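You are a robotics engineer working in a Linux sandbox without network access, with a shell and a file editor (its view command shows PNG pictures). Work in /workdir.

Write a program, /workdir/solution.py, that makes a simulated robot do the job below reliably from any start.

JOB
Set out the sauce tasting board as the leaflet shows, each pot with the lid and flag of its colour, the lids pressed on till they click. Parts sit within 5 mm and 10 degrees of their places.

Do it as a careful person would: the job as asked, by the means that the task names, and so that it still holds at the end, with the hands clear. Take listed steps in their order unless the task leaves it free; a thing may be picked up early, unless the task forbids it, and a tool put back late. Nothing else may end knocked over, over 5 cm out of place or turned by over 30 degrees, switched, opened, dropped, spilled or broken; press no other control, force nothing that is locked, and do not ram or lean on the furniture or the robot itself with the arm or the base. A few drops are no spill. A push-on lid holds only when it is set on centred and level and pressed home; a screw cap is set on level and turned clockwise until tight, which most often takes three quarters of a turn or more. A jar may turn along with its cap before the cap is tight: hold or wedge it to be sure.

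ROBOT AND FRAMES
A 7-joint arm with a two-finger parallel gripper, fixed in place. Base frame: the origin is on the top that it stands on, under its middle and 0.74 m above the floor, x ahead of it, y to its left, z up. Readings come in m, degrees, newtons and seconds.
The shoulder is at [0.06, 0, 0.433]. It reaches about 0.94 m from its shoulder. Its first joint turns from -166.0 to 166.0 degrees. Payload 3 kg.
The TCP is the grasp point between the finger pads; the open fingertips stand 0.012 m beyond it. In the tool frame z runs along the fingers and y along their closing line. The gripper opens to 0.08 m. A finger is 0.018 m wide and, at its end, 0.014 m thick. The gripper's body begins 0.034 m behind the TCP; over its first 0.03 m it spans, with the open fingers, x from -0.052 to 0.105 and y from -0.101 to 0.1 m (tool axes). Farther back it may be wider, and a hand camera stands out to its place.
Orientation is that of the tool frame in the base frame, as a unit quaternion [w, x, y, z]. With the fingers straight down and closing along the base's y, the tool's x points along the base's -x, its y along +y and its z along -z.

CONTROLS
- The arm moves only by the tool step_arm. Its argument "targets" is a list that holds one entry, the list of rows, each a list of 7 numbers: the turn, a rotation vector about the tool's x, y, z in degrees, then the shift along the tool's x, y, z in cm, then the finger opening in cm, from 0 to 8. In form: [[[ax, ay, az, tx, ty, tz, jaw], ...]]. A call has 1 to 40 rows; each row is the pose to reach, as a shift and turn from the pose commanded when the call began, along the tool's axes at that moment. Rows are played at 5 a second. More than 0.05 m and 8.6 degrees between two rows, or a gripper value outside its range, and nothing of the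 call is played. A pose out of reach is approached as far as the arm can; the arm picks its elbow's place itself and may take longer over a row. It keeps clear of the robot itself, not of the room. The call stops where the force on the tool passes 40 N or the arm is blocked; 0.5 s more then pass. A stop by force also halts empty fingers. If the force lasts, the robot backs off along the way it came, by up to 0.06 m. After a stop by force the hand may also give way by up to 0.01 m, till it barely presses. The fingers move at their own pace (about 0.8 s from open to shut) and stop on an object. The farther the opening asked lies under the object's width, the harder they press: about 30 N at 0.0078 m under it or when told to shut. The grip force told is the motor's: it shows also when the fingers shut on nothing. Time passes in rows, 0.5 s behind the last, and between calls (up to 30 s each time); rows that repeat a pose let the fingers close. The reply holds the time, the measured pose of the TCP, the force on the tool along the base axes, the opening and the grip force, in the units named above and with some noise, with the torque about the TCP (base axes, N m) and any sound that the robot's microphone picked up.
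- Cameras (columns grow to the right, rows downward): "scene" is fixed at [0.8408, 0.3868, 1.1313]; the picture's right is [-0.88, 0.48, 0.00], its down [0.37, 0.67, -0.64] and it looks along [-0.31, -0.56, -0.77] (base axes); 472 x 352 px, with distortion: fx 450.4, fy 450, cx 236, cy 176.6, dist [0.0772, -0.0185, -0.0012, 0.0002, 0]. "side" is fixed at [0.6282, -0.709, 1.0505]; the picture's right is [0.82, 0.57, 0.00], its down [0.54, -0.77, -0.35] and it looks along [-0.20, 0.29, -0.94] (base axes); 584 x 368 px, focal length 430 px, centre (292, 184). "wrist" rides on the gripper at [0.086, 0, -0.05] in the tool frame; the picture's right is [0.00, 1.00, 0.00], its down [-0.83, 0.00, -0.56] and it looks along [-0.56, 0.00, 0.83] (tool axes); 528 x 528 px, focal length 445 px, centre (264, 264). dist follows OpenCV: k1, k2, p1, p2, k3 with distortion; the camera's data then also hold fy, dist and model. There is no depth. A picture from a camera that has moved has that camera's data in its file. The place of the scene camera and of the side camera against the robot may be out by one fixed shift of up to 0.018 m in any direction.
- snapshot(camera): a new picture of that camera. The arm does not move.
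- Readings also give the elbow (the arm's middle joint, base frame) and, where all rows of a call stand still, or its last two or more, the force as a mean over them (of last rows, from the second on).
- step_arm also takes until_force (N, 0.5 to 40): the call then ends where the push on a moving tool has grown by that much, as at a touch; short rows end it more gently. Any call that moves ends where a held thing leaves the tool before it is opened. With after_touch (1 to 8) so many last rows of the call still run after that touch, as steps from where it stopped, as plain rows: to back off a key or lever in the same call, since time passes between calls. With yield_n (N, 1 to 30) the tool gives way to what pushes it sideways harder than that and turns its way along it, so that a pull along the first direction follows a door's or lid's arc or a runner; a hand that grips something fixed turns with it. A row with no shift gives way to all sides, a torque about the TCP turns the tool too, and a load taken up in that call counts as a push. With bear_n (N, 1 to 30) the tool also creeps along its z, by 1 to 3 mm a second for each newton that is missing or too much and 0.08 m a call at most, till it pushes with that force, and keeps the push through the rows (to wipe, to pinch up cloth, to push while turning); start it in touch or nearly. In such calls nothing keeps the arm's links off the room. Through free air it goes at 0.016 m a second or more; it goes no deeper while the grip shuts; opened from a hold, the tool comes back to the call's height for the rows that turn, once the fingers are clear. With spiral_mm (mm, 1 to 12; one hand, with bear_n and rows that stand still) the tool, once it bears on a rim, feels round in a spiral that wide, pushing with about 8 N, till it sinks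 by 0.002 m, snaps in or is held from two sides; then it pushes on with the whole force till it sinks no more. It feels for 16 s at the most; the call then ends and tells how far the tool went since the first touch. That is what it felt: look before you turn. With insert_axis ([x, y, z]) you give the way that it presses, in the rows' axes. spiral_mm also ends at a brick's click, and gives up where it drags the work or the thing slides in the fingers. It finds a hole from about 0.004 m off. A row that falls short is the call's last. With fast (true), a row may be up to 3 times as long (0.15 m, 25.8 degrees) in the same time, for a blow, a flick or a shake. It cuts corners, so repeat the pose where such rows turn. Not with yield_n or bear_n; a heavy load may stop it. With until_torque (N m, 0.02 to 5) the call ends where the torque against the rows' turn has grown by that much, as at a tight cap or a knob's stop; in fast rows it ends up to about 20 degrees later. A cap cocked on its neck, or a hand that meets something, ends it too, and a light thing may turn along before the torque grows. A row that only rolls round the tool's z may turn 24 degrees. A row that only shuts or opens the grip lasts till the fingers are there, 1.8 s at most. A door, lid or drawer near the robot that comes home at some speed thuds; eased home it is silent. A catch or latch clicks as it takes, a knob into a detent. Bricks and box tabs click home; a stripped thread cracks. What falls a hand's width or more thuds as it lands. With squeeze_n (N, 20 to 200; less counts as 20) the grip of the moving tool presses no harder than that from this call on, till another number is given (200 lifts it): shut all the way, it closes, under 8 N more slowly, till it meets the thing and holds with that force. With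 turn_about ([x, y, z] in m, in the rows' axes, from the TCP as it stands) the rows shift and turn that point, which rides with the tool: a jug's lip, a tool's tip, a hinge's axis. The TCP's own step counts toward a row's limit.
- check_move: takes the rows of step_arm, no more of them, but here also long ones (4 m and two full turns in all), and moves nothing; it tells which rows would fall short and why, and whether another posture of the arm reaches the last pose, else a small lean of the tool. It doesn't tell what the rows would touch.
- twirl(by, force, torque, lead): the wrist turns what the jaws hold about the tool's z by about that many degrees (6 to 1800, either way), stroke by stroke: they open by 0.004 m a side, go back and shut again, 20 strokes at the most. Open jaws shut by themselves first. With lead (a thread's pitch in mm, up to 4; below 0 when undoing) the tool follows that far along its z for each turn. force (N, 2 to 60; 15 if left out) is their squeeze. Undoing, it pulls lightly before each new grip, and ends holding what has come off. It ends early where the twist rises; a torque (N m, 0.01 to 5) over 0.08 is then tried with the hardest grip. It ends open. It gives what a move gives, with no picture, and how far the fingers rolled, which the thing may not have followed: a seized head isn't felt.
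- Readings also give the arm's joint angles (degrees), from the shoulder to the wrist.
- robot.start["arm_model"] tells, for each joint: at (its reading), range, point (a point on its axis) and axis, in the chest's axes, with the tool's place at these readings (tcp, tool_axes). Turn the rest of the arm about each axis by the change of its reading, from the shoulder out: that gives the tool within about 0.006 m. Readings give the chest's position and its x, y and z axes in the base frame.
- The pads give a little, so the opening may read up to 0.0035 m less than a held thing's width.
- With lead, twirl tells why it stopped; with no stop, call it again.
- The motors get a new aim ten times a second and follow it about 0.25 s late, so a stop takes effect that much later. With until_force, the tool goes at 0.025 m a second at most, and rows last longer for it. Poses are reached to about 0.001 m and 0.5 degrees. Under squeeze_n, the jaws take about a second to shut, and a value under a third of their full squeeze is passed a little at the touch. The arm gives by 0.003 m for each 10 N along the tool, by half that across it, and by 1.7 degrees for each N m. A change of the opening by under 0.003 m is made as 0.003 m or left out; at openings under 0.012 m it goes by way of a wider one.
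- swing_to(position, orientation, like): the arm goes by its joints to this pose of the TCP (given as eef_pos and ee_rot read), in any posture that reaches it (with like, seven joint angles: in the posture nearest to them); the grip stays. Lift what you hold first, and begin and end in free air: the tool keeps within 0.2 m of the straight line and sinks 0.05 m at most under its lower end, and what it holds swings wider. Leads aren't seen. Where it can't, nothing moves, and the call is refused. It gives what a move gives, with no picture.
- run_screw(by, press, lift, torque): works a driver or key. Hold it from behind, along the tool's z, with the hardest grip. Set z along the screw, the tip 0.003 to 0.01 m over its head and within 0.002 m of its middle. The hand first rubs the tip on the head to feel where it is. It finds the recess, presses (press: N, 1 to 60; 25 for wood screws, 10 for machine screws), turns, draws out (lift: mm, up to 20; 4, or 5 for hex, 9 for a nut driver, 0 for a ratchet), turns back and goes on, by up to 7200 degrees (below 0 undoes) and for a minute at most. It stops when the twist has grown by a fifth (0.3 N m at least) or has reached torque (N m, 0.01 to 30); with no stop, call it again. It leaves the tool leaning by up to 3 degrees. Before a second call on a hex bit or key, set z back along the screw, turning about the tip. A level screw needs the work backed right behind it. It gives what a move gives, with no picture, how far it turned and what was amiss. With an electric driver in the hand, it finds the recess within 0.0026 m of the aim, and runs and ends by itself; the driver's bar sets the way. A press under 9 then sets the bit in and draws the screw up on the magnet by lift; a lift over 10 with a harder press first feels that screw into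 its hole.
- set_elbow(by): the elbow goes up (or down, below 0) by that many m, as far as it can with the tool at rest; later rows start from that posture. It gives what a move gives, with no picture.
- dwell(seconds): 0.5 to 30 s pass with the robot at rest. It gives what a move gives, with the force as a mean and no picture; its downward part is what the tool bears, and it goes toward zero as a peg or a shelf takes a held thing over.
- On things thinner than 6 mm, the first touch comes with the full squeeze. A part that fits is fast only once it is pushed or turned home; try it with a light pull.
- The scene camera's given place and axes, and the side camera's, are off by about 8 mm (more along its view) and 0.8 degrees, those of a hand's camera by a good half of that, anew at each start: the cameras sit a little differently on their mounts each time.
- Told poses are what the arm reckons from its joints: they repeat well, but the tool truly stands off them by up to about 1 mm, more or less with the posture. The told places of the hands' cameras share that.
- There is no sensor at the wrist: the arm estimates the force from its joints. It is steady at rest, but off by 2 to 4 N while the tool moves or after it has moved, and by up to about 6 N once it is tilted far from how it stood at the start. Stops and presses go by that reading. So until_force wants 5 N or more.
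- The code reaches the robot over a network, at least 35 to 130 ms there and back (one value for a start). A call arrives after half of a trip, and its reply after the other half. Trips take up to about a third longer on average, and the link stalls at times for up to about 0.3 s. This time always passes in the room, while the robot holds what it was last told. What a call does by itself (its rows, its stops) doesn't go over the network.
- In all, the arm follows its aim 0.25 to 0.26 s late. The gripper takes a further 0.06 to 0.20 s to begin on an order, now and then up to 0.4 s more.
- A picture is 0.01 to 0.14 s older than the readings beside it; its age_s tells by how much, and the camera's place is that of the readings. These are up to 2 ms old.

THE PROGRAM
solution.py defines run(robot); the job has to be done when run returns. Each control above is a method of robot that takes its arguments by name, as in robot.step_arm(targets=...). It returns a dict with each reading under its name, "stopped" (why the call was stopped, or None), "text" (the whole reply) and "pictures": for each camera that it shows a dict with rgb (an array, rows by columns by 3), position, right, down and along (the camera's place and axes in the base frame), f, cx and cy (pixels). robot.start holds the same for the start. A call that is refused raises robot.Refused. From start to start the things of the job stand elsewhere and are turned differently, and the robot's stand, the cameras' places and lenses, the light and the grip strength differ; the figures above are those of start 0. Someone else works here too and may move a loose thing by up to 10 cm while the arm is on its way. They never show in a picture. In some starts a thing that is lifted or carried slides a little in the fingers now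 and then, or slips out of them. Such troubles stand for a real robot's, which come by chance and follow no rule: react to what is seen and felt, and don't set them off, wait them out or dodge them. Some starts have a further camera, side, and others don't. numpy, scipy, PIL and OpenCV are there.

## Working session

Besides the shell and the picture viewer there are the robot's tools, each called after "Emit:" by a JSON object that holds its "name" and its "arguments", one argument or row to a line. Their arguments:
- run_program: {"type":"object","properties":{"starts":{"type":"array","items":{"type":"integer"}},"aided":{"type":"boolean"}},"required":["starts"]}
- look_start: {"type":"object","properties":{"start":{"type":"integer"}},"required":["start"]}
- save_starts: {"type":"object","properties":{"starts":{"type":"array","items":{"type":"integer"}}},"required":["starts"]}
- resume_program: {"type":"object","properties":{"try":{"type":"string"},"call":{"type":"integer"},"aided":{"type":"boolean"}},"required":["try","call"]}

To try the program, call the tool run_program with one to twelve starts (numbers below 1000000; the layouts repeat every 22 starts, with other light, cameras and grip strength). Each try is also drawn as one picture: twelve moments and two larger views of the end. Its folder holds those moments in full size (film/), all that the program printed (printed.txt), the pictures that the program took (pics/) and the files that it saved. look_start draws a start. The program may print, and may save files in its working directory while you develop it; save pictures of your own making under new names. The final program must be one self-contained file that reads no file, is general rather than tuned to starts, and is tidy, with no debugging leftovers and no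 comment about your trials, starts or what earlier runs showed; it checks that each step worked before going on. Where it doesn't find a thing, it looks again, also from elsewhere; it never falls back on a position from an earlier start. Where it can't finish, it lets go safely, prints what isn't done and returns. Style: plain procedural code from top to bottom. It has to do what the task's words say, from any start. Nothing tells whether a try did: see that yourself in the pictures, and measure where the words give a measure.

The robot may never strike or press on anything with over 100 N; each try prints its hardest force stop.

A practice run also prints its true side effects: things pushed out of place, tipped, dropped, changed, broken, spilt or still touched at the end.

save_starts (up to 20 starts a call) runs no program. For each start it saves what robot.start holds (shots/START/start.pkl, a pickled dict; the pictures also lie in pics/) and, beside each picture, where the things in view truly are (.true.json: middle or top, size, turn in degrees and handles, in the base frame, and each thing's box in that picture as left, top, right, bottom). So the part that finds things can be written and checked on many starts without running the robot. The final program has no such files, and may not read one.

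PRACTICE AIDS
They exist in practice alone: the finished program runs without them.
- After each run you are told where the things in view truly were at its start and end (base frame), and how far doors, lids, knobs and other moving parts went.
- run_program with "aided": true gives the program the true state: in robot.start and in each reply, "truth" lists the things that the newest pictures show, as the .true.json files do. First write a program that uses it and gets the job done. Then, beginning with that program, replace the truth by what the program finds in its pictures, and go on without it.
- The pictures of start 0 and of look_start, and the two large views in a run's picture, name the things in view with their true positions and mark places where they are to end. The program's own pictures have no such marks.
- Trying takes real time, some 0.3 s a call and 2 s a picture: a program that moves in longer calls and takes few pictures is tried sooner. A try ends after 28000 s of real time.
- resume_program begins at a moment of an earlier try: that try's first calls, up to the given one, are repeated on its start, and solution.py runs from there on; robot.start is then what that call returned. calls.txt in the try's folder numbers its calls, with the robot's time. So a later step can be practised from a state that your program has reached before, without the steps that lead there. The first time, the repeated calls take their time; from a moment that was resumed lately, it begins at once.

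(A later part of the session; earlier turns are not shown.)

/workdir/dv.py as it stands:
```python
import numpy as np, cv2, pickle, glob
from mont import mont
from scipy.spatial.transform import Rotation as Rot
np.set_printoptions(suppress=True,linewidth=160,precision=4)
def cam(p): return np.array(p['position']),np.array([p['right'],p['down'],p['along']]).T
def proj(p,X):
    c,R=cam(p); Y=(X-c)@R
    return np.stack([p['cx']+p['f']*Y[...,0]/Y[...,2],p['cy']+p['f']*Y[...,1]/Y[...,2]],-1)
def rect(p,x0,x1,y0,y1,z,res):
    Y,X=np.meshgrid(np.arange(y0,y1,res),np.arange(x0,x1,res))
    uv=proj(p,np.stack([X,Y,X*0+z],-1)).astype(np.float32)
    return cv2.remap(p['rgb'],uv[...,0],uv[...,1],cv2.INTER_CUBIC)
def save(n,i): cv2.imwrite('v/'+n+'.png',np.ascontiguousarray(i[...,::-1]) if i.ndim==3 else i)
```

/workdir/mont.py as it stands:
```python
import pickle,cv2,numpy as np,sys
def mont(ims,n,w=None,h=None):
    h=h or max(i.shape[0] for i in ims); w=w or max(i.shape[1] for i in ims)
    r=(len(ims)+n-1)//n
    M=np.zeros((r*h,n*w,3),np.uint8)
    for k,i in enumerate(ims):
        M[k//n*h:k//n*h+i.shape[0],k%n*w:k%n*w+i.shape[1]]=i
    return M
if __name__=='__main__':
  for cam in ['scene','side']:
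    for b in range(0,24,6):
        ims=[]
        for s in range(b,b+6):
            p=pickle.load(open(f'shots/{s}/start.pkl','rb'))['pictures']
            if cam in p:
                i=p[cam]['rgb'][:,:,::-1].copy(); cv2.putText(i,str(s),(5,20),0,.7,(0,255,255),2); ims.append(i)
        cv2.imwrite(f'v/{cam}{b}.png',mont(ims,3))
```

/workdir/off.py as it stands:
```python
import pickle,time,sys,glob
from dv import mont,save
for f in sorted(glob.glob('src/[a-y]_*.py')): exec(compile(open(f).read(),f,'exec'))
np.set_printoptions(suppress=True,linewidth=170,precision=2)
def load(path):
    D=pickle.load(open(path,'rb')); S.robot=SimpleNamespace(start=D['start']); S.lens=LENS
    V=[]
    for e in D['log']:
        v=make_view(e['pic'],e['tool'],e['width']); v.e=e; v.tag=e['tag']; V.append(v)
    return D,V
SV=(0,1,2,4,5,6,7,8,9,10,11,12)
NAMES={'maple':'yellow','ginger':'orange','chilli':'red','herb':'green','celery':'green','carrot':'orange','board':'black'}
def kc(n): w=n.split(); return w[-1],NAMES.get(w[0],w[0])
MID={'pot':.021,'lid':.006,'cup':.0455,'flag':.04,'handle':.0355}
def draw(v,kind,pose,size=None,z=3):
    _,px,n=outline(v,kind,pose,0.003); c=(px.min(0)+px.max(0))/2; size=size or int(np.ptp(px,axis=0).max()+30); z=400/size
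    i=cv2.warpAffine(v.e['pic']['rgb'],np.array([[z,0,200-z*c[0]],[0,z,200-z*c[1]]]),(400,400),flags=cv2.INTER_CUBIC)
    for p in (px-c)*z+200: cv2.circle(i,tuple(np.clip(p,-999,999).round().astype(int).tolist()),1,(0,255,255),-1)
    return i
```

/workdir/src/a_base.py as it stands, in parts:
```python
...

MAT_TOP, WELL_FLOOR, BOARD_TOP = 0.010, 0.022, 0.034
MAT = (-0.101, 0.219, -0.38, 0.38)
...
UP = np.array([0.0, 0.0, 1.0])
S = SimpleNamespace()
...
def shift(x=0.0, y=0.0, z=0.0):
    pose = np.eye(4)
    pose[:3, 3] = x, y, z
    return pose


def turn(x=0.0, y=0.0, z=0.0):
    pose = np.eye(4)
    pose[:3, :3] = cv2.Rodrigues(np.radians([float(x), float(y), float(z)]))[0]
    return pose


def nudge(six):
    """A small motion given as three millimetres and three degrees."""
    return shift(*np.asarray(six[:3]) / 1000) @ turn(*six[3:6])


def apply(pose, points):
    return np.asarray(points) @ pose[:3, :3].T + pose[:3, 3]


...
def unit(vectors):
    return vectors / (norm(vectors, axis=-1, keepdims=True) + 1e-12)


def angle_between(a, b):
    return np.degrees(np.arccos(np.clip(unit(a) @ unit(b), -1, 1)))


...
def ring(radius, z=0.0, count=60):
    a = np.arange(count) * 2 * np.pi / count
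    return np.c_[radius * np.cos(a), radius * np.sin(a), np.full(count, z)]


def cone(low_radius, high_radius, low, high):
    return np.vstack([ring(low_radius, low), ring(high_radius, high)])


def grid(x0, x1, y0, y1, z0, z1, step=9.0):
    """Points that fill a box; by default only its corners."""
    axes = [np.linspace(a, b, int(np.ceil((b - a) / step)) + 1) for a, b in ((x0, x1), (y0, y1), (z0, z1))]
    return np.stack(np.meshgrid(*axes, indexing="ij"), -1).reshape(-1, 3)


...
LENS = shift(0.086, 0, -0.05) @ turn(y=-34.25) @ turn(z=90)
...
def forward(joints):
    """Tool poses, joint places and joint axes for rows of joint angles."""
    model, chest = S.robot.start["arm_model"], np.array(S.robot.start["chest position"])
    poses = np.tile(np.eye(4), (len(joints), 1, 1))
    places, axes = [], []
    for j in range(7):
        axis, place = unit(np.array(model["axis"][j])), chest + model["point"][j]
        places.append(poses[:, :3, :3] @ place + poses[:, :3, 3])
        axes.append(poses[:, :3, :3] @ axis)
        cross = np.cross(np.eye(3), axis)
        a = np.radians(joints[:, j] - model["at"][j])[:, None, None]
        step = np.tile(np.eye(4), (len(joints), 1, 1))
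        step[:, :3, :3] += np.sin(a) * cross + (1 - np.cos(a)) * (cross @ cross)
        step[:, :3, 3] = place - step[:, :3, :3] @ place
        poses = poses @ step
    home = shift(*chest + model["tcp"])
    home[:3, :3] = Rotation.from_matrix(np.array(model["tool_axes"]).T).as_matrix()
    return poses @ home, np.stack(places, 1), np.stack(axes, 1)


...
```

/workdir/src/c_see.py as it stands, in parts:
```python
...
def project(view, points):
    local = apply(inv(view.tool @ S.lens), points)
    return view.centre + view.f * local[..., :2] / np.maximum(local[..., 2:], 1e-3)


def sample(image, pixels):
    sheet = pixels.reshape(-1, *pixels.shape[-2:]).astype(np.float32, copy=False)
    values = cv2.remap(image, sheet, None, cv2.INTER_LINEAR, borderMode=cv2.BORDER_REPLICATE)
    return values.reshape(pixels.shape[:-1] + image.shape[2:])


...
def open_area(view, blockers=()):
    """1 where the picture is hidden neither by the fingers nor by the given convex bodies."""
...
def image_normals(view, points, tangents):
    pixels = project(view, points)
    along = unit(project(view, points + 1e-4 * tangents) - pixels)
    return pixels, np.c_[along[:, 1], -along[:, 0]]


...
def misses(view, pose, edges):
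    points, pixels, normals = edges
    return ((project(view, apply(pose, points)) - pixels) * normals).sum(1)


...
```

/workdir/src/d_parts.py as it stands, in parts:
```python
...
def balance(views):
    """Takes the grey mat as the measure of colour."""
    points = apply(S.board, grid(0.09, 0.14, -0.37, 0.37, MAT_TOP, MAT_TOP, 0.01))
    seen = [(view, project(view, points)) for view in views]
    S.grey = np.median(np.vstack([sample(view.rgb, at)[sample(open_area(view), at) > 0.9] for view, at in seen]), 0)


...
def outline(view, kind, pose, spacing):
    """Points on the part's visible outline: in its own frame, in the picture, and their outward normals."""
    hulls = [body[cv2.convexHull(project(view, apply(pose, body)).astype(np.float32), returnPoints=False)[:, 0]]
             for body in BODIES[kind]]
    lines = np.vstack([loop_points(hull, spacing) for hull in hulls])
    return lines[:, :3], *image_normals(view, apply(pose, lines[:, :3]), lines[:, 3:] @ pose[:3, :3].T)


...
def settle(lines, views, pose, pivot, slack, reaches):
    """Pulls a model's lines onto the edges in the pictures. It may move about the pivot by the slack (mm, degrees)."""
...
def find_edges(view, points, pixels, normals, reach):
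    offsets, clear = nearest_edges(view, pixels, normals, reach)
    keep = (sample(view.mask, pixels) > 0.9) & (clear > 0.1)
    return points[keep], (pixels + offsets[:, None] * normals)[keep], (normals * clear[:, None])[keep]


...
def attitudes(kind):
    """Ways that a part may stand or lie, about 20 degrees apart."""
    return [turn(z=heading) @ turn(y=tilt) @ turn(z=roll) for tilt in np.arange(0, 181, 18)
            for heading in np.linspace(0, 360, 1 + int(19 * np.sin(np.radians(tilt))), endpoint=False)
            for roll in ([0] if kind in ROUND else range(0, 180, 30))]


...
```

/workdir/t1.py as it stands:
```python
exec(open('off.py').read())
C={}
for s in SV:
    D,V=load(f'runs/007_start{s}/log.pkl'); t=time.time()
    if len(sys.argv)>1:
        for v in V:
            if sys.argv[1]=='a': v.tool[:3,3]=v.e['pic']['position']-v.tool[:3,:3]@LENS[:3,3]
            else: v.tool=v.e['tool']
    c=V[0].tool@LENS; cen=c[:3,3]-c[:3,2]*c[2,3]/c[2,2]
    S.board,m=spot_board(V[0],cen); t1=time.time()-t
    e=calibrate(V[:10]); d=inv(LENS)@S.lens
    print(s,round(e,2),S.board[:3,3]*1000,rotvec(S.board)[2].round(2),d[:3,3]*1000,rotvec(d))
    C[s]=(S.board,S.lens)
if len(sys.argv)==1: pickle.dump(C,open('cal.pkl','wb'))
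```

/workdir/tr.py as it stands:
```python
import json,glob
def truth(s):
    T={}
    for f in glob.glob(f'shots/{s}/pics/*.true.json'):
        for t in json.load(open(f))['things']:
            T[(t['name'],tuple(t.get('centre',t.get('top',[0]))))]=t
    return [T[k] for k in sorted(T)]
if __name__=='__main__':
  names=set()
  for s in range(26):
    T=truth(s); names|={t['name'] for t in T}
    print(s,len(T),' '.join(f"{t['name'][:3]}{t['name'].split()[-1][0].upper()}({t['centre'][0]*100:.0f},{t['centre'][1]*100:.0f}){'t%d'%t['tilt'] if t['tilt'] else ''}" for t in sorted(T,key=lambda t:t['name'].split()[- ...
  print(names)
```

```bash
cd /workdir && sed -i 's/0.010, 0.022, 0.034/0.010, 0.022, 0.036/' src/a_base.py && export OMP_NUM_THREADS=1 && python3 t1.py
cat > t6.py <<'EOF'
exec(open('off.py').read())
C=pickle.load(open('cal.pkl','rb')); OUT=[]; ims={}
for s in SV:
    D,V=load(f'runs/007_start{s}/log.pkl'); S.board,S.lens=C[s]; S.station=S.board; balance(V[:10])
    for v in V: v.mask=open_area(v)
    for k in range(10,18,2):
        vs=V[k:k+2]; c=(vs[0].tool@LENS@shift(z=.22))[:3,3]
        T=[t for t in vs[1].e['truth'] if t['name']==vs[0].tag and norm(t['centre']-c)<.01]
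        if not T: continue
        t=T[0]; kind,col=kc(t['name']); part=SimpleNamespace(kind=kind,colour=col)
        R=attitudes(kind) if kind in ROUND else [shift(*-S.board[:3,3])@S.board]
        R=[r for r in R if abs(angle_between(r[:3,2],UP)-t['tilt'])<12]
        sc,pose=fit(part,vs,[shift(*t['centre'])@r@shift(z=-MID[kind]) for r in R],0.006)
        d=(apply(pose,UP*MID[kind])-t['centre'])*1000
        print(s,kind,col,f"{sc:.2f} d{d.round(1)} t{angle_between(pose[:3,2],UP):.0f}/{t['tilt']}")
        OUT.append((s,k,kind,pose)); ims.setdefault(kind,[]).append(draw(vs[0],kind,pose))
pickle.dump(OUT,open('close.pkl','wb'))
save('s',mont(ims['pot'][:4]+ims['cup'][1:5]+ims['lid'][:1]+ims['flag'][:2]+ims['handle'][:1],4))
EOF
python3 t6.py | sort -k2,2 | awk '{printf "%s%s", $0, (NR%2? "   |   ":"\n")}'
```

```text
0 0.21 [ 275.66 -359.64   -0.57] 0.03 [3.68 2.27 7.66] [ 0.19 -0.19 -0.11]
1 0.16 [ 274.6  -360.49   -0.12] -0.07 [ 4.7  -3.46 -2.17] [-0.3  -0.04  0.34]
2 0.29 [ 275.37 -359.74   -0.25] -0.0 [ 3.32  4.94 -3.11] [ 0.01 -0.19  0.11]
4 0.32 [ 324.86 -359.3    -0.97] 0.04 [ 1.74 -1.41 -1.22] [ 0.27  0.3  -0.2 ]
5 0.22 [ 275.06 -360.34   -0.93] 0.1 [ -6.2   -3.8  -11.25] [-0.22 -0.03 -0.51]
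6 0.16 [ 274.47 -359.8     0.26] -0.03 [-0.46 -1.91 -9.13] [-0.02  0.23 -0.04]
7 0.28 [ 274.26 -360.19   -0.41] -0.19 [-2.74  2.77 -1.44] [-0.58  0.85  0.32]
8 0.26 [410.01 325.01  -0.91] 90.01 [-5.89  0.44 -4.13] [ 0.09 -0.26 -0.31]
9 0.19 [ 274.95 -360.41    0.15] -0.02 [ 2.29  3.48 -3.69] [0.06 0.24 0.41]
10 0.22 [ 274.72 -359.67   -0.52] -0.04 [0.53 5.34 2.68] [ 0.03 -0.05 -0.03]
11 0.33 [449.73 -59.32  -1.39] 45.01 [-3.8  -3.88 -1.68] [ 0.12 -0.   -0.21]
12 0.2 [ 274.4  -360.84   -0.37] -0.04 [-1.3   4.   -0.06] [0.13 0.3  0.4 ]
0 cup green 0.55 d[0.4 1.7 0.3] t88/86   |   10 cup orange 0.69 d[-0.2 -0.  -2.1] t1/0
4 cup orange 0.56 d[ 2.1  0.5 -1.6] t87/86   |   7 cup green 0.53 d[-2.2  1.4  0.4] t88/86
7 cup orange 0.69 d[-2.2 -0.7 -0.9] t1/0   |   8 cup orange 0.51 d[-1.7  0.2 -1.4] t87/86
9 cup green 0.55 d[ 2.2 -0.3 -0.2] t87/86   |   9 cup orange 0.67 d[-0.1 -0.4 -1.4] t0/0
0 flag red 0.50 d[0.1 0.4 0.2] t1/0   |   1 flag red 0.56 d[ 1.3 -0.1  0.7] t3/0
12 flag yellow 0.57 d[-0.4 -0.6  1. ] t1/0   |   6 flag orange 0.53 d[-2.9 -0.5  0.3] t3/0
7 flag red 0.47 d[ 1.3 -0.9 -2. ] t2/0   |   0 handle black 0.64 d[ 0.   0.7 -2.3] t1/0
4 handle black 0.56 d[ 0.1  0.4 -1.7] t1/0   |   6 handle black 0.63 d[-0.7  0.9 -1.3] t3/0
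8 handle black 0.46 d[ 0.   0.2 -1.7] t1/0   |   1 lid green 0.88 d[ 0.6 -0.5 -1.4] t12/12
10 lid orange 0.89 d[-0.3  0.  -1.6] t1/0   |   11 lid green 0.87 d[-0.1  0.5 -0.5] t17/16
11 lid orange 0.88 d[ 1.   0.8 -1. ] t2/0   |   12 lid orange 0.89 d[-0.6 -0.4 -0.2] t2/0
2 lid green 0.88 d[ 0.5  0.3 -1.3] t1/0   |   2 lid yellow 0.90 d[ 0.4  0.3 -0.8] t1/0
4 lid red 0.89 d[-0.3  0.3 -1.8] t1/0   |   5 lid green 0.88 d[ 0.2  0.4 -0.8] t14/13
5 lid red 0.90 d[ 0.1 -0.6 -1.9] t15/15   |   5 lid yellow 0.90 d[ 0.1  0.4 -1.3] t0/0
8 lid green 0.87 d[-0.3 -0.  -2.2] t1/0   |   8 lid orange 0.89 d[-0.2 -0.4 -1.2] t21/21
0 pot red 0.59 d[ 0.6 -0.1 -0.8] t22/22   |   1 pot red 0.67 d[-0.1 -0.7 -0.1] t21/20
1 pot yellow 0.52 d[-0.2 -0.1 -0.5] t82/83   |   10 pot green 0.52 d[-0.4 -1.5 -1.3] t78/81
10 pot orange 0.76 d[-0.4  0.1 -1.1] t19/18   |   11 pot orange 0.52 d[ 2.1 -1.3 -5.2] t90/81
11 pot red 0.60 d[ 0.9 -0.2 -0.6] t22/20   |   12 pot green 0.60 d[-1.2 -0.5  0.2] t21/21
12 pot orange 0.13 d[ 0.6 -1.1 -1.8] t86/83   |   2 pot green 0.75 d[ 0.7  0.  -0.4] t24/24
2 pot red 0.64 d[ 0.3 -0.4 -0.2] t24/24   |   4 pot red 0.61 d[ 0.5  0.3 -0.6] t22/21
5 pot orange 0.71 d[ 0.6 -0.1  0. ] t1/0   |   6 pot red 0.62 d[-0.8 -0.8 -0.5] t24/24
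6 pot yellow 0.63 d[-0.7 -0.8  0.1] t20/19   |   7 pot orange 0.61 d[-1.6 -1.4  0.4] t22/21
9 pot green 0.64 d[ 0.4 -0.2 -0.3] t25/25   |   9 pot orange 0.78 d[-0.4 -0.4  0.9] t1/0
```

View /workdir/v/s.png

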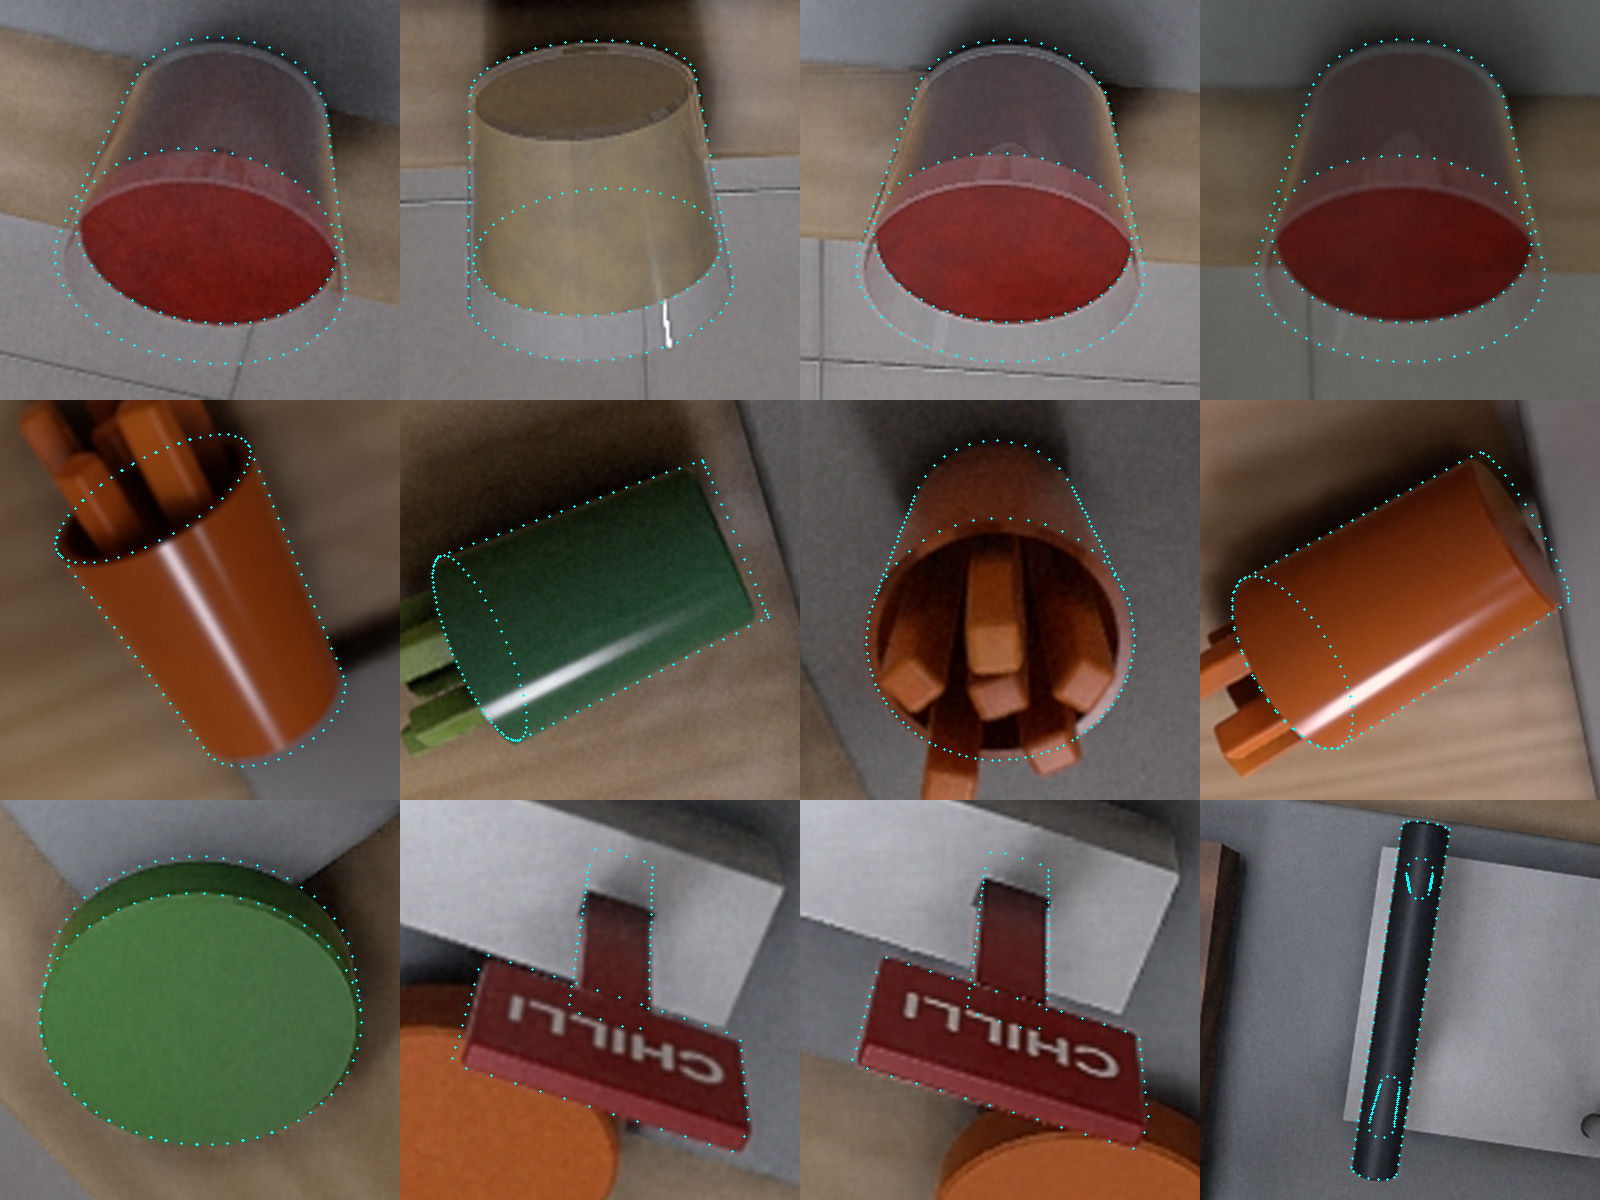

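```bash
cd /workdir && export OMP_NUM_THREADS=1 && cat > t7.py <<'EOF'
exec(open('off.py').read())
C=pickle.load(open('cal.pkl','rb')); O=pickle.load(open('close.pkl','rb'))
VV={}
for s in SV:
    D,V=load(f'runs/007_start{s}/log.pkl'); VV[s]=V
    for v in V[10:]: v.mask=open_area(v)
mk={'pot':(lambda p:[cone(p[0],p[1],p[5],.042),ring(p[2],p[3]),ring(p[4],.042)],[20,25.5,23.5,34,24.5,0]),
 'lid':(lambda p:[cone(p[0],p[1],0,p[2]),ring(p[3],p[2])],[29,29,11.5,29]),
 'cup':(lambda p:[cone(p[0],p[1],p[2],.062)],[18.5,23,2]),
 'flag':(lambda p:[grid(-p[0],p[0],-p[1],p[1],p[2],.08),grid(-p[0],p[0],-p[3],p[3],.024,.056)],[2,18,56,5]),
 'handle':(lambda p:[apply(shift(z=0.064) @ turn(y=90), cone(p[0],p[0], -p[1],p[1]))],[7,52])}
for kind,(f,p) in mk.items():
    p=np.array(p,float); items=[list(o) for o in O if o[2]==kind]
    for it,reach in enumerate((4,3,2,2,1.5,1.5)):
        A=np.eye(len(p))*.5; b=np.zeros(len(p)); R=[]
        for o in items:
            s,k,_,pose=o; S.lens=C[s][1]; vs=VV[s][k:k+2]; BODIES[kind]=f(p/1000)
            o[3]=pose=settle(lambda v,at:outline(v,kind,at,.002),vs,pose,pose@shift(z=HEART[kind]),[5,5,5,15,15,.1 if kind in ROUND else 15],(reach,))
            J=[];r=[]
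            for v in vs:
                for bi,body in enumerate(f(p/1000)):
                    BODIES[kind]=[body]; P,px,n=find_edges(v,*outline(v,kind,pose,.002),reach)
                    r0=misses(v,pose,(P,px,n)); cols=[]
                    for j in range(len(p)):
                        q=p.copy(); q[j]+=.01; dB=f(q/1000)[bi]-body
                        F=lambda X:np.c_[X,X[:,:2]*X[:,2:],np.ones(len(X))]
                        cols.append((misses(v,pose,(P+F(P)@np.linalg.lstsq(F(body),dB,rcond=1e-9)[0],px,n))-r0)/.01)
                    for e in np.eye(6): cols.append((misses(v,pose@nudge(e*.01),(P,px,n))-r0)/.01)
                    J.append(np.array(cols).T); r.append(r0)
            J=np.vstack(J); r=np.concatenate(r); w=1/(1+(3*r/reach)**2); H=J.T*w@J+np.eye(J.shape[1])*1e-3; g=J.T*w@r; m=len(p); R.append(np.median(abs(r)))
            K=H[:m,m:]@inv(H[m:,m:]); A+=H[:m,:m]-K@H[m:,:m]; b+=g[:m]-K@g[m:]
        p-=np.linalg.solve(A,b)
    print(kind,p,np.mean(R).round(2))
EOF
python3 t7.py; python3 - <<'EOF'
exec(open('/workdir/off.py').read())
D,V=load('runs/009_start2/log.pkl'); print([(k,v.tag) for k,v in enumerate(V)])
D8,V8=load('runs/008_start2/log.pkl'); print([(k,v.tag) for k,v in enumerate(V8)])
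g=lambda v:np.clip(v.e['pic']['rgb']*1.6,0,255).astype(np.uint8)
save('s',mont([g(V[2]),g(V[3]),g(V[6]),g(V[8]),g(V[11]),g(V8[14])],3))
EOF
```

```text
pot [19.93 25.52 23.05 33.48 24.31  0.39] 0.29
lid [28.28 29.01 11.66 29.02] 0.32
cup [18.56 23.    2.13] 0.32
flag [ 1.8  17.43 54.86  4.59] 0.36
handle [ 6.67 51.07] 0.19
[(0, 'ginger sauce pot'), (1, 'pre'), (2, 'ginger sauce pot'), (3, 'ginger sauce pot'), (4, 'pre'), (5, 'orange pot lid'), (6, 'orange pot lid'), (7, 'orange pot lid'), (8, 'orange pot lid'), (9, 'orange pot lid'), (10, 'pre'), (11, 'orange flag'), (12, 'orange flag'), (13, 'orange flag'), (14, 'pre'), (15, 'board handle'), (16, 'board handle'), (17, 'board handle'), (18, 'after'), (19, 'after'), (20, 'after'), (21, 'after'), (22, 'after'), (23, 'after')]
[(0, 'pre'), (1, 'ginger sauce pot'), (2, 'ginger sauce pot'), (3, 'pre'), (4, 'orange pot lid'), (5, 'orange pot lid'), (6, 'orange pot lid'), (7, 'orange pot lid'), (8, 'orange pot lid'), (9, 'pre'), (10, 'orange flag'), (11, 'orange flag'), (12, 'orange flag'), (13, 'pre'), (14, 'board handle'), (15, 'board handle'), (16, 'board handle'), (17, 'after'), (18, 'after'), (19, 'after'), (20, 'after'), (21, 'after'), (22, 'after')]
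```

View /workdir/v/s.png

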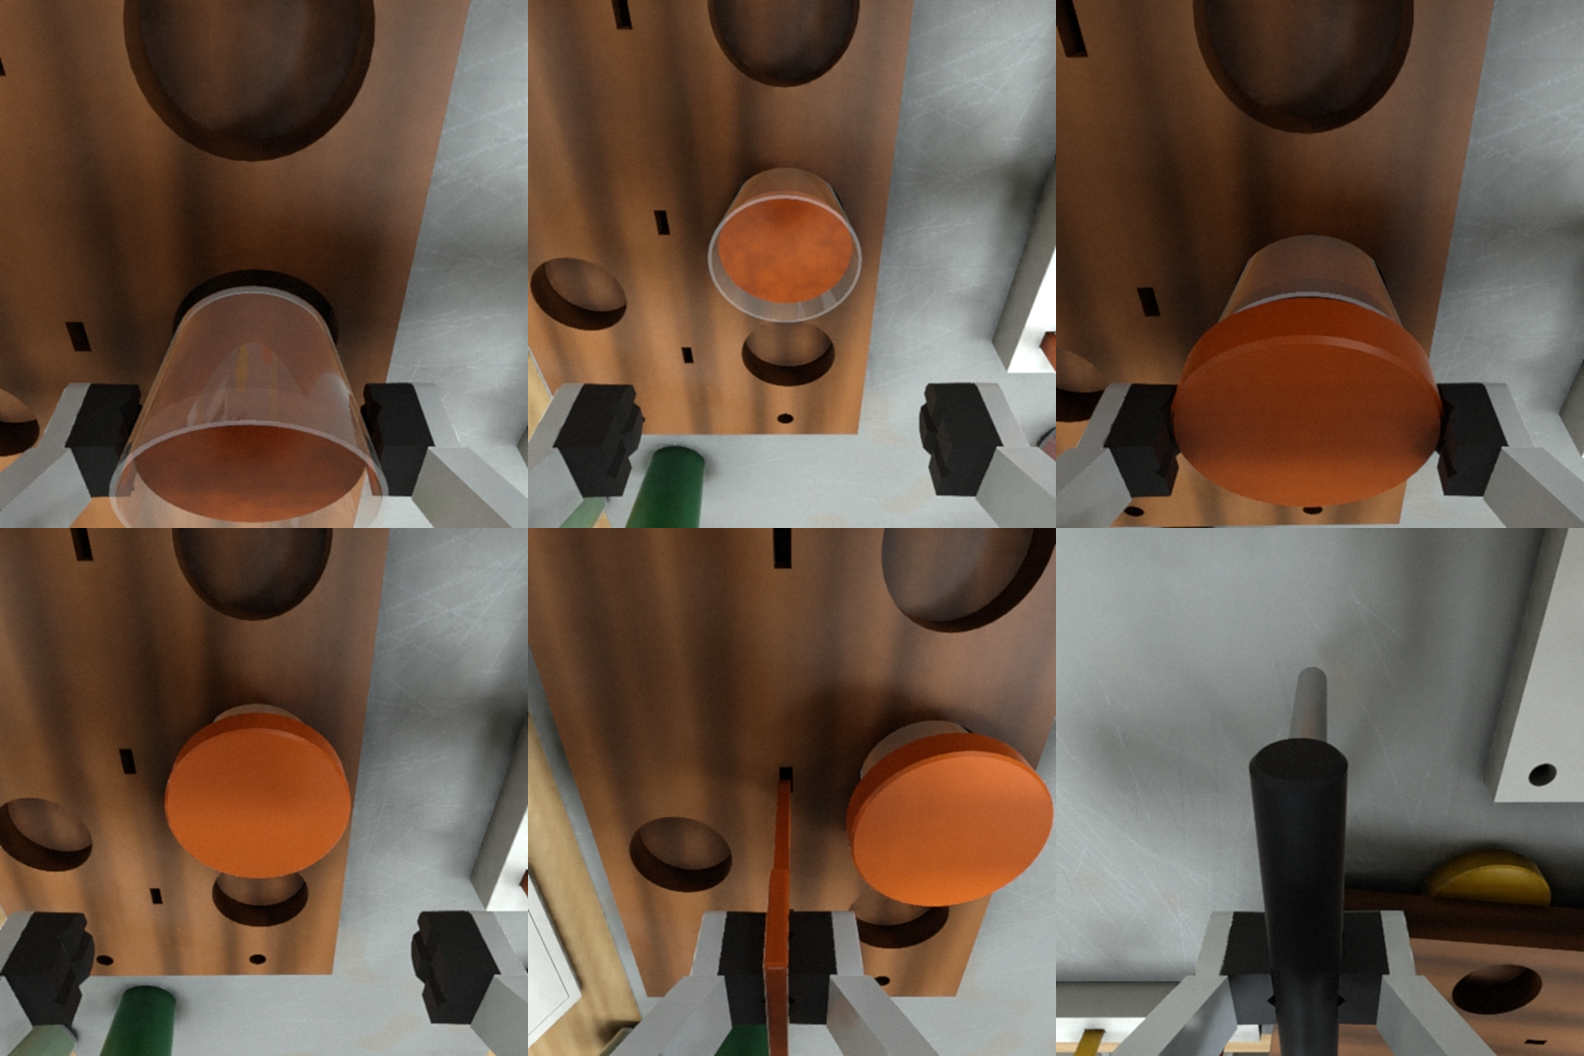

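```bash
cd /workdir && export OMP_NUM_THREADS=1
cat > t8.py <<'EOF'
exec(open('off.py').read())
C=pickle.load(open('cal.pkl','rb'))
def fitrect(V,f,p,reaches):
    p=np.array(p,float); t=np.linspace(.04,.96,25)[:,None]
    def pts(p):
        c=f(p); return np.vstack([c[k]+t*(c[(k+1)%4]-c[k]) for k in range(4)]),np.repeat(unit(np.roll(c,-1,0)-c),25,0)
    p0=p.copy()
    for reach in reaches:
        P,T=pts(p); E=[find_edges(v,np.arange(100),*image_normals(v,P,T),reach) for v in V]
        def res(p):
            P=pts(p)[0]; return np.concatenate([misses(v,np.eye(4),(P[e[0]],e[1],e[2])) for v,e in zip(V,E)]+[(p-p0)*.02])
        p=least_squares(res,p,loss='cauchy',f_scale=reach/4).x
    return p,np.median(abs(res(p))).round(2)
R=lambda p:apply(S.board,np.array([[p[0],p[2],p[4]],[p[1],p[2],p[4]],[p[1],p[3],p[4]],[p[0],p[3],p[4]]])/1000)
ims=[]
for s in (0,1,5,8,11,12):
    D,V=load(f'runs/007_start{s}/log.pkl'); S.board,S.lens=C[s]; V=V[:10]
    for v in V: v.mask=open_area(v)
    print(s,'mat',*fitrect(V,R,[-101,219,-380,380,10],(5,3,2)),'flag',*fitrect(V,R,[152,178,-123,123,34],(6,4,3,2)),'hand',*fitrect(V,R,[-90,15,228,332,30],(8,6,4,3,2)))
    if s in (0,11,12):
        G=apply(S.board,grid(-.36,.3,-.66,.66,.01,.01,.00200001)).reshape(331,-1,3); acc=[]
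        for v in V:
            px=project(v,G); x=sample(v.rgb,px); x[sample(v.mask,px)<.9]=np.nan; acc.append(x)
        ims+= [np.nan_to_num(np.nanmedian(acc,0)).astype(np.uint8),D['start']['pictures']['scene']['rgb']]
save('s',mont(ims,2))
EOF
python3 t8.py 2>/dev/null
```

```text
0 mat [-104.2   214.61 -379.48  379.1     9.46] 0.2 flag [ 152.05  178.53 -125.06  124.99   32.18] 0.18 hand [-89.17  15.36 224.63 335.27  24.6 ] 0.14
1 mat [-104.38  214.12 -379.23  379.18    9.35] 0.21 flag [ 152.1   178.21 -125.04  124.94   31.8 ] 0.11 hand [-89.21  15.1  224.67 335.1   24.42] 0.16
5 mat [-104.3   214.4  -379.47  378.89    9.24] 0.29 flag [ 152.05  178.19 -124.95  125.     31.92] 0.19 hand [-89.17  15.44 225.   334.87  23.5 ] 0.18
8 mat [-104.04  214.31 -379.18  379.12    9.83] 0.2 flag [ 151.95  178.3  -124.99  124.95   32.14] 0.19 hand [-89.11  15.55 224.6  335.39  24.5 ] 0.16
11 mat [-104.19  214.83 -379.57  379.33   10.  ] 0.21 flag [ 151.91  178.73 -125.26  125.2    32.5 ] 0.21 hand [-89.31  15.67 224.75 335.76  24.34] 0.18
12 mat [-104.37  214.32 -379.15  378.49    8.68] 0.29 flag [ 151.82  177.87 -124.62  124.68   32.3 ] 0.22 hand [-89.08  15.11 224.57 334.82  24.38] 0.2
```

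View /workdir/v/s.png

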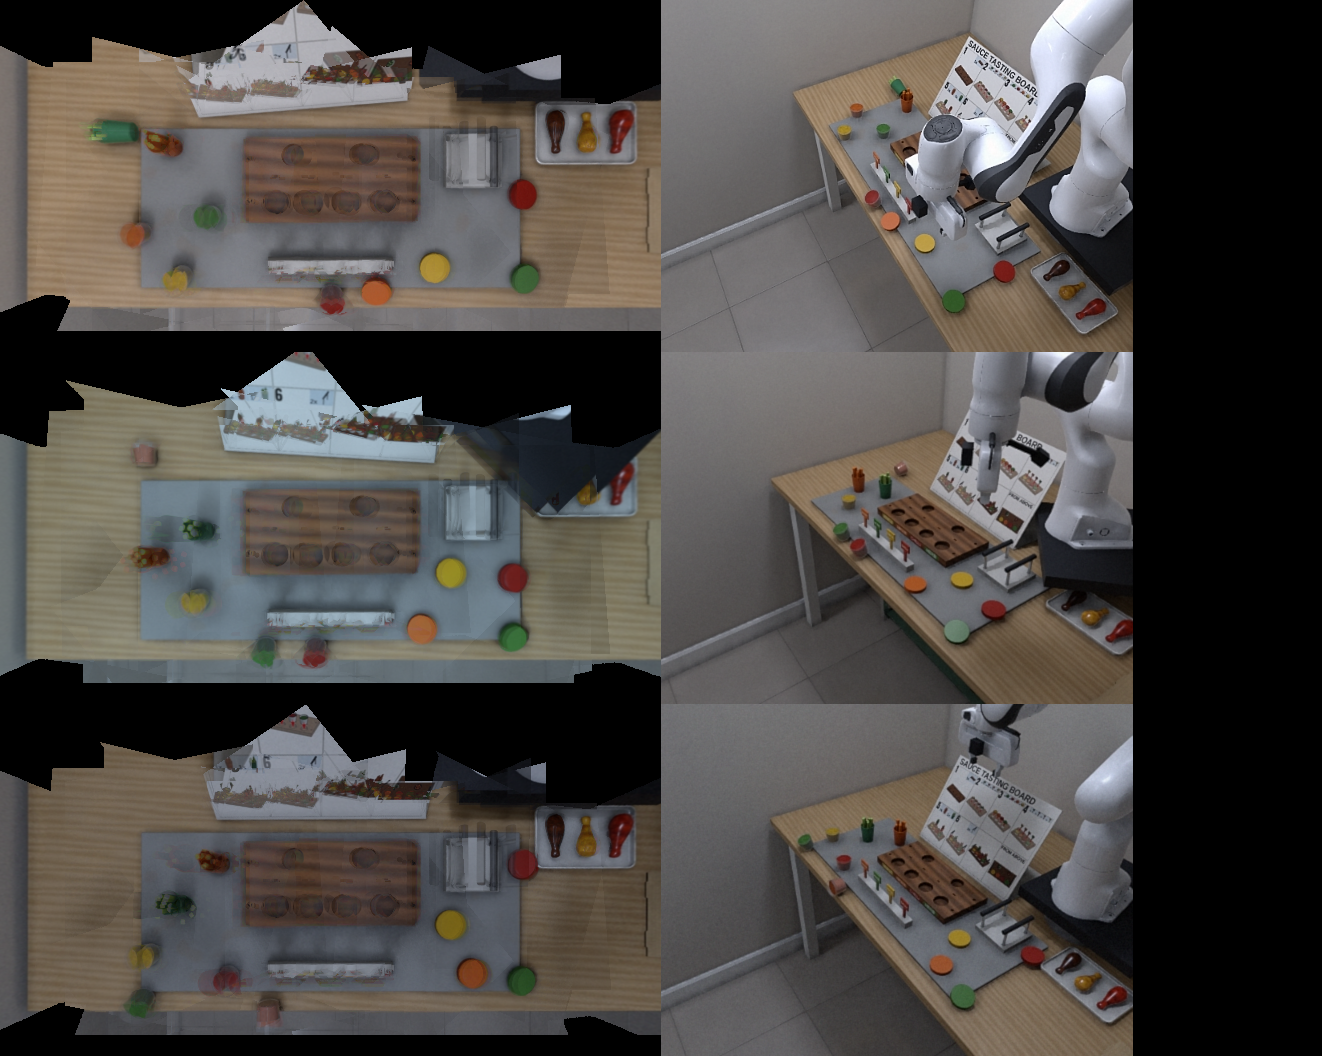

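```bash
cd /workdir && export OMP_NUM_THREADS=1 && python3 - <<'EOF'
src=open('t8.py').read(); exec(src[:src.index('R=lambda')])
def L(p,h=.3): return apply(S.board@shift(p[0]/1000,p[1]/1000,p[5]/1000)@turn(z=p[2])@turn(y=-p[4]),np.array([[0,-p[3]/2000,0],[0,p[3]/2000,0],[0,p[3]/2000,h],[0,-p[3]/2000,h]]))
ims=[]
for s,p0 in ((0,[-144,-54,4.4]),(11,[-152,0,-3.5]),(12,[-130,-20,0])):
    D,V=load(f'runs/007_start{s}/log.pkl'); S.board,S.lens=C[s]; V=V[:10]
    for v in V: v.mask=open_area(v)
    for lean in (30,36,42,48):
        p,e=fitrect(V,L,p0+[420,lean,3],(12,8,5,3,2)); print(s,p,e)
        if lean==36: pb=p
    c=D['start']['pictures']['scene']; from dv import proj
    i=cv2.resize(c['rgb'],None,fx=1.1,fy=1.1); cv2.polylines(i,[(proj(c,L(pb))*1.1).astype(np.int32)],True,(255,0,255),1)
    cv2.polylines(i,[(proj(c,np.array([[.145,-.135,.1],[.145,.23,.1],[-.2,.23,.1],[-.2,-.135,.1]]))*1.1).astype(np.int32)],True,(0,255,255),1); ims.append(i)
    R=lambda p:apply(S.board,np.array([[p[0],p[2],p[4]],[p[1],p[2],p[4]],[p[1],p[3],p[4]],[p[0],p[3],p[4]]])/1000)
    print('tray',*fitrect(V,R,[-156,-30,410,612,15],(5,3,2)))
    R=lambda p:np.array([[p[0],p[2],p[4]],[p[1],p[2],p[4]],[p[1],p[3],p[4]],[p[0],p[3],p[4]]])/1000
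    print('plate',*fitrect(V,R,[-200,145,-135,230,100],(12,8,5,3,2)))
save('s',mont(ims,3))
EOF
```

```text
0 [-144.53  -55.28    4.72  421.14   30.12    5.04] 0.12
0 [-144.53  -55.27    4.72  421.14   30.13    5.06] 0.12
0 [-144.53  -55.28    4.72  421.14   30.11    5.05] 0.12
0 [-144.53  -55.27    4.72  421.13   30.12    5.05] 0.12
tray [-158.08  -31.53  409.85  611.12   11.39] 0.2
plate [-200.    146.98 -129.69  230.    101.39] 0.09
11 [-153.02   -2.15   -3.43  421.59   29.92    5.36] 0.21
11 [-153.04   -2.15   -3.43  421.59   29.92    5.33] 0.21
11 [-153.04   -2.14   -3.43  421.6    29.95    5.33] 0.21
11 [-153.02   -2.14   -3.43  421.58   29.96    5.36] 0.21
tray [-157.    -30.99  411.79  610.88   12.42] 0.2
plate [-199.99  150.53 -134.94  223.88  104.87] 0.24
12 [-131.9   -18.9     0.27  420.41   29.96    5.26] 0.16
12 [-131.9   -18.89    0.27  420.41   29.97    5.27] 0.16
12 [-131.9   -18.9     0.27  420.41   29.97    5.28] 0.15
12 [-131.9   -18.9     0.27  420.42   29.96    5.27] 0.16
tray [-156.01  -31.29  409.94  605.6    14.26] 0.27
plate [-200.    146.63 -130.28  230.08  101.68] 0.07
```

View /workdir/v/s.png

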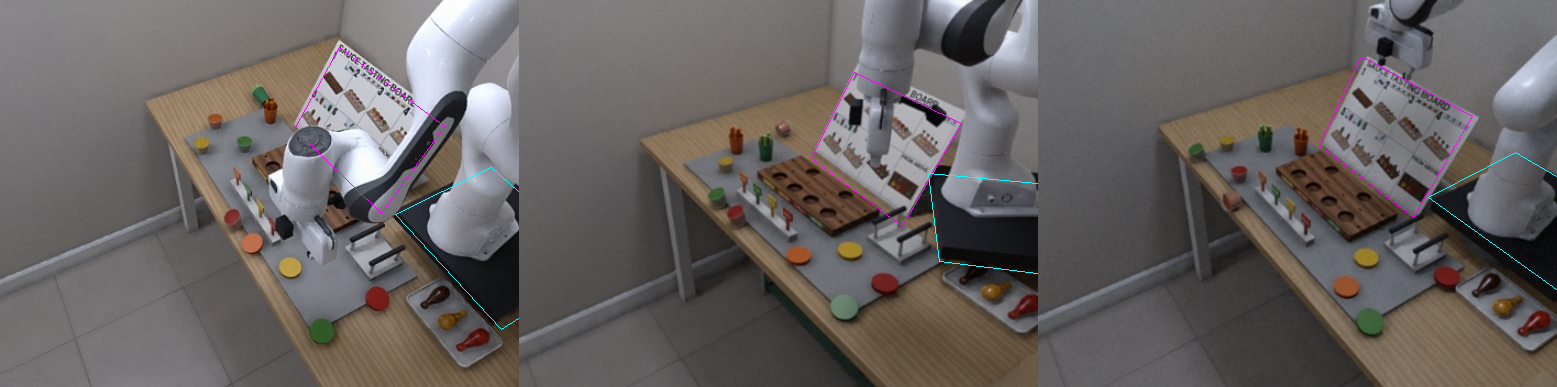

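```bash
cd /workdir
python3 - <<'EOF'
exec(open('off.py').read())
from tr import truth
from dv import proj
o=[];ims=[]
for s in range(40):
    D=pickle.load(open(f'shots/{s}/start.pkl','rb')); T={t['name']:np.array(t['centre']) for t in truth(s)}
    p=D['pictures']['scene']; c=np.array(p['position']); a=np.array(p['along']); aim=c-a*c[2]/a[2]
    if s in (8,18,21):
        i=cv2.resize(p['rgb'],None,fx=1.1,fy=1.1); cv2.polylines(i,[(proj(p,np.array([[.147,-.13,.1],[.147,.13,.1],[-.2,.13,.1],[-.2,-.13,.1]]))*1.1).astype(np.int32)],True,(0,255,255),1); ims.append(i)
    try: d=T['red flag']-T['orange flag']
    except: continue
    B=shift(*(T['red flag']+T['orange flag'])[:2]/2)@turn(z=np.degrees(np.arctan2(d[1],d[0]))-90)@shift(-.165)
    o.append(np.r_[apply(inv(B),aim)[:2],D['eef_pos'],apply(inv(B),D['eef_pos'])[:2]])
print(np.min(o,0),np.max(o,0)); save('s',mont(ims,3))
EOF
```

```text
[ 0.04 -0.17 -0.02 -0.67  0.26 -0.29 -0.31] [0.22 0.02 0.53 0.32 0.36 0.26 0.37]
```

View /workdir/v/s.png

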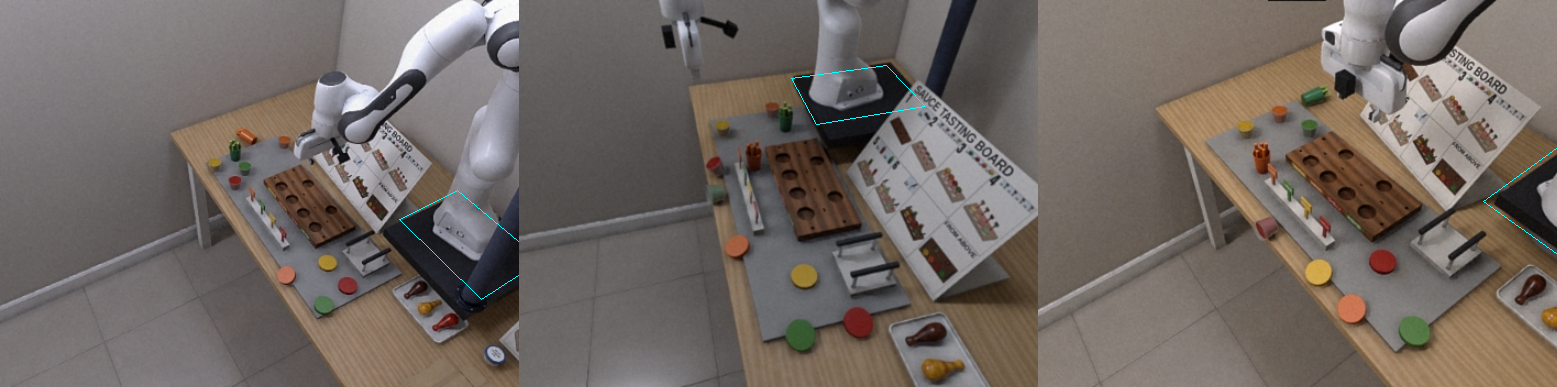

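```bash
cd /workdir && python3 - <<'EOF'
src=open('t8.py').read(); exec(src[:src.index('R=lambda')])
def ray(s,px,z):
    p=pickle.load(open(f'shots/{s}/start.pkl','rb'))['pictures']['scene']; d=np.array(p['along'])+np.array(p['right'])*(px[0]/1.1-p['cx'])/p['f']+np.array(p['down'])*(px[1]/1.1-p['cy'])/p['f']; c=np.array(p['position']); return (c+d*(z-c[2])/d[2])*1000
print(ray(8,(468,297),.1),ray(8,(385,228),.1),ray(18,(823-519,141),.1),ray(18,(937-519,95),.2),ray(18,(937-519,95),.1))
D,V=load(f'runs/007_start8/log.pkl'); S.board,S.lens=C[8]; V=V[:10]
for v in V: v.mask=open_area(v)
R=lambda p:np.array([[p[0],p[2],p[4]],[p[1],p[2],p[4]],[p[1],p[3],p[4]],[p[0],p[3],p[4]]])/1000
print('plate',*fitrect(V,R,[-200,147,-130,220,100],(12,8,5,3,2)))
print(D['start']['arm_model'])
EOF
```

```text
[-174.01  156.04  100.  ] [143.28 191.82 100.  ] [156.54 207.62 100.  ] [-152.9   219.37  200.  ] [-266.99   84.36  100.  ]
plate [ 555.57  146.83 -129.98  226.08  101.36] 0.4
{'at': [43.75, -3.63, 2.23, 147.9, 0.24, 35.73, 45.78], 'range': [[-164.0, 164.0], [-99.0, 99.0], [-164.0, 164.0], [6.0, 174.0], [-164.0, 164.0], [-33.0, 179.0], [-209.0, 119.0]], 'point': [[0.06, 0.0, 0.0], [0.06, 0.0, 0.0], [0.0455, -0.0138, 0.3154], [0.1028, 0.0454, 0.3206], [0.3056, 0.2543, 0.057], [0.3056, 0.2543, 0.057], [0.367, 0.3173, -0.05]], 'axis': [[0.0, 0.0, 1.0], [-0.6915, 0.7224, 0.0], [-0.0457, -0.0438, 0.998], [-0.719, 0.695, -0.0025], [0.4072, 0.4184, -0.8118], [-0.7166, 0.6975, 0.0], [-0.0001, -0.0001, -1.0]], 'slides': [False, False, False, False, False, False, False], 'tcp': [0.367, 0.3173, -0.15], 'tool_axes': [[-1.0, 0.0, 0.0001], [0.0, 1.0, -0.0001], [-0.0001, -0.0001, -1.0]]}
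```

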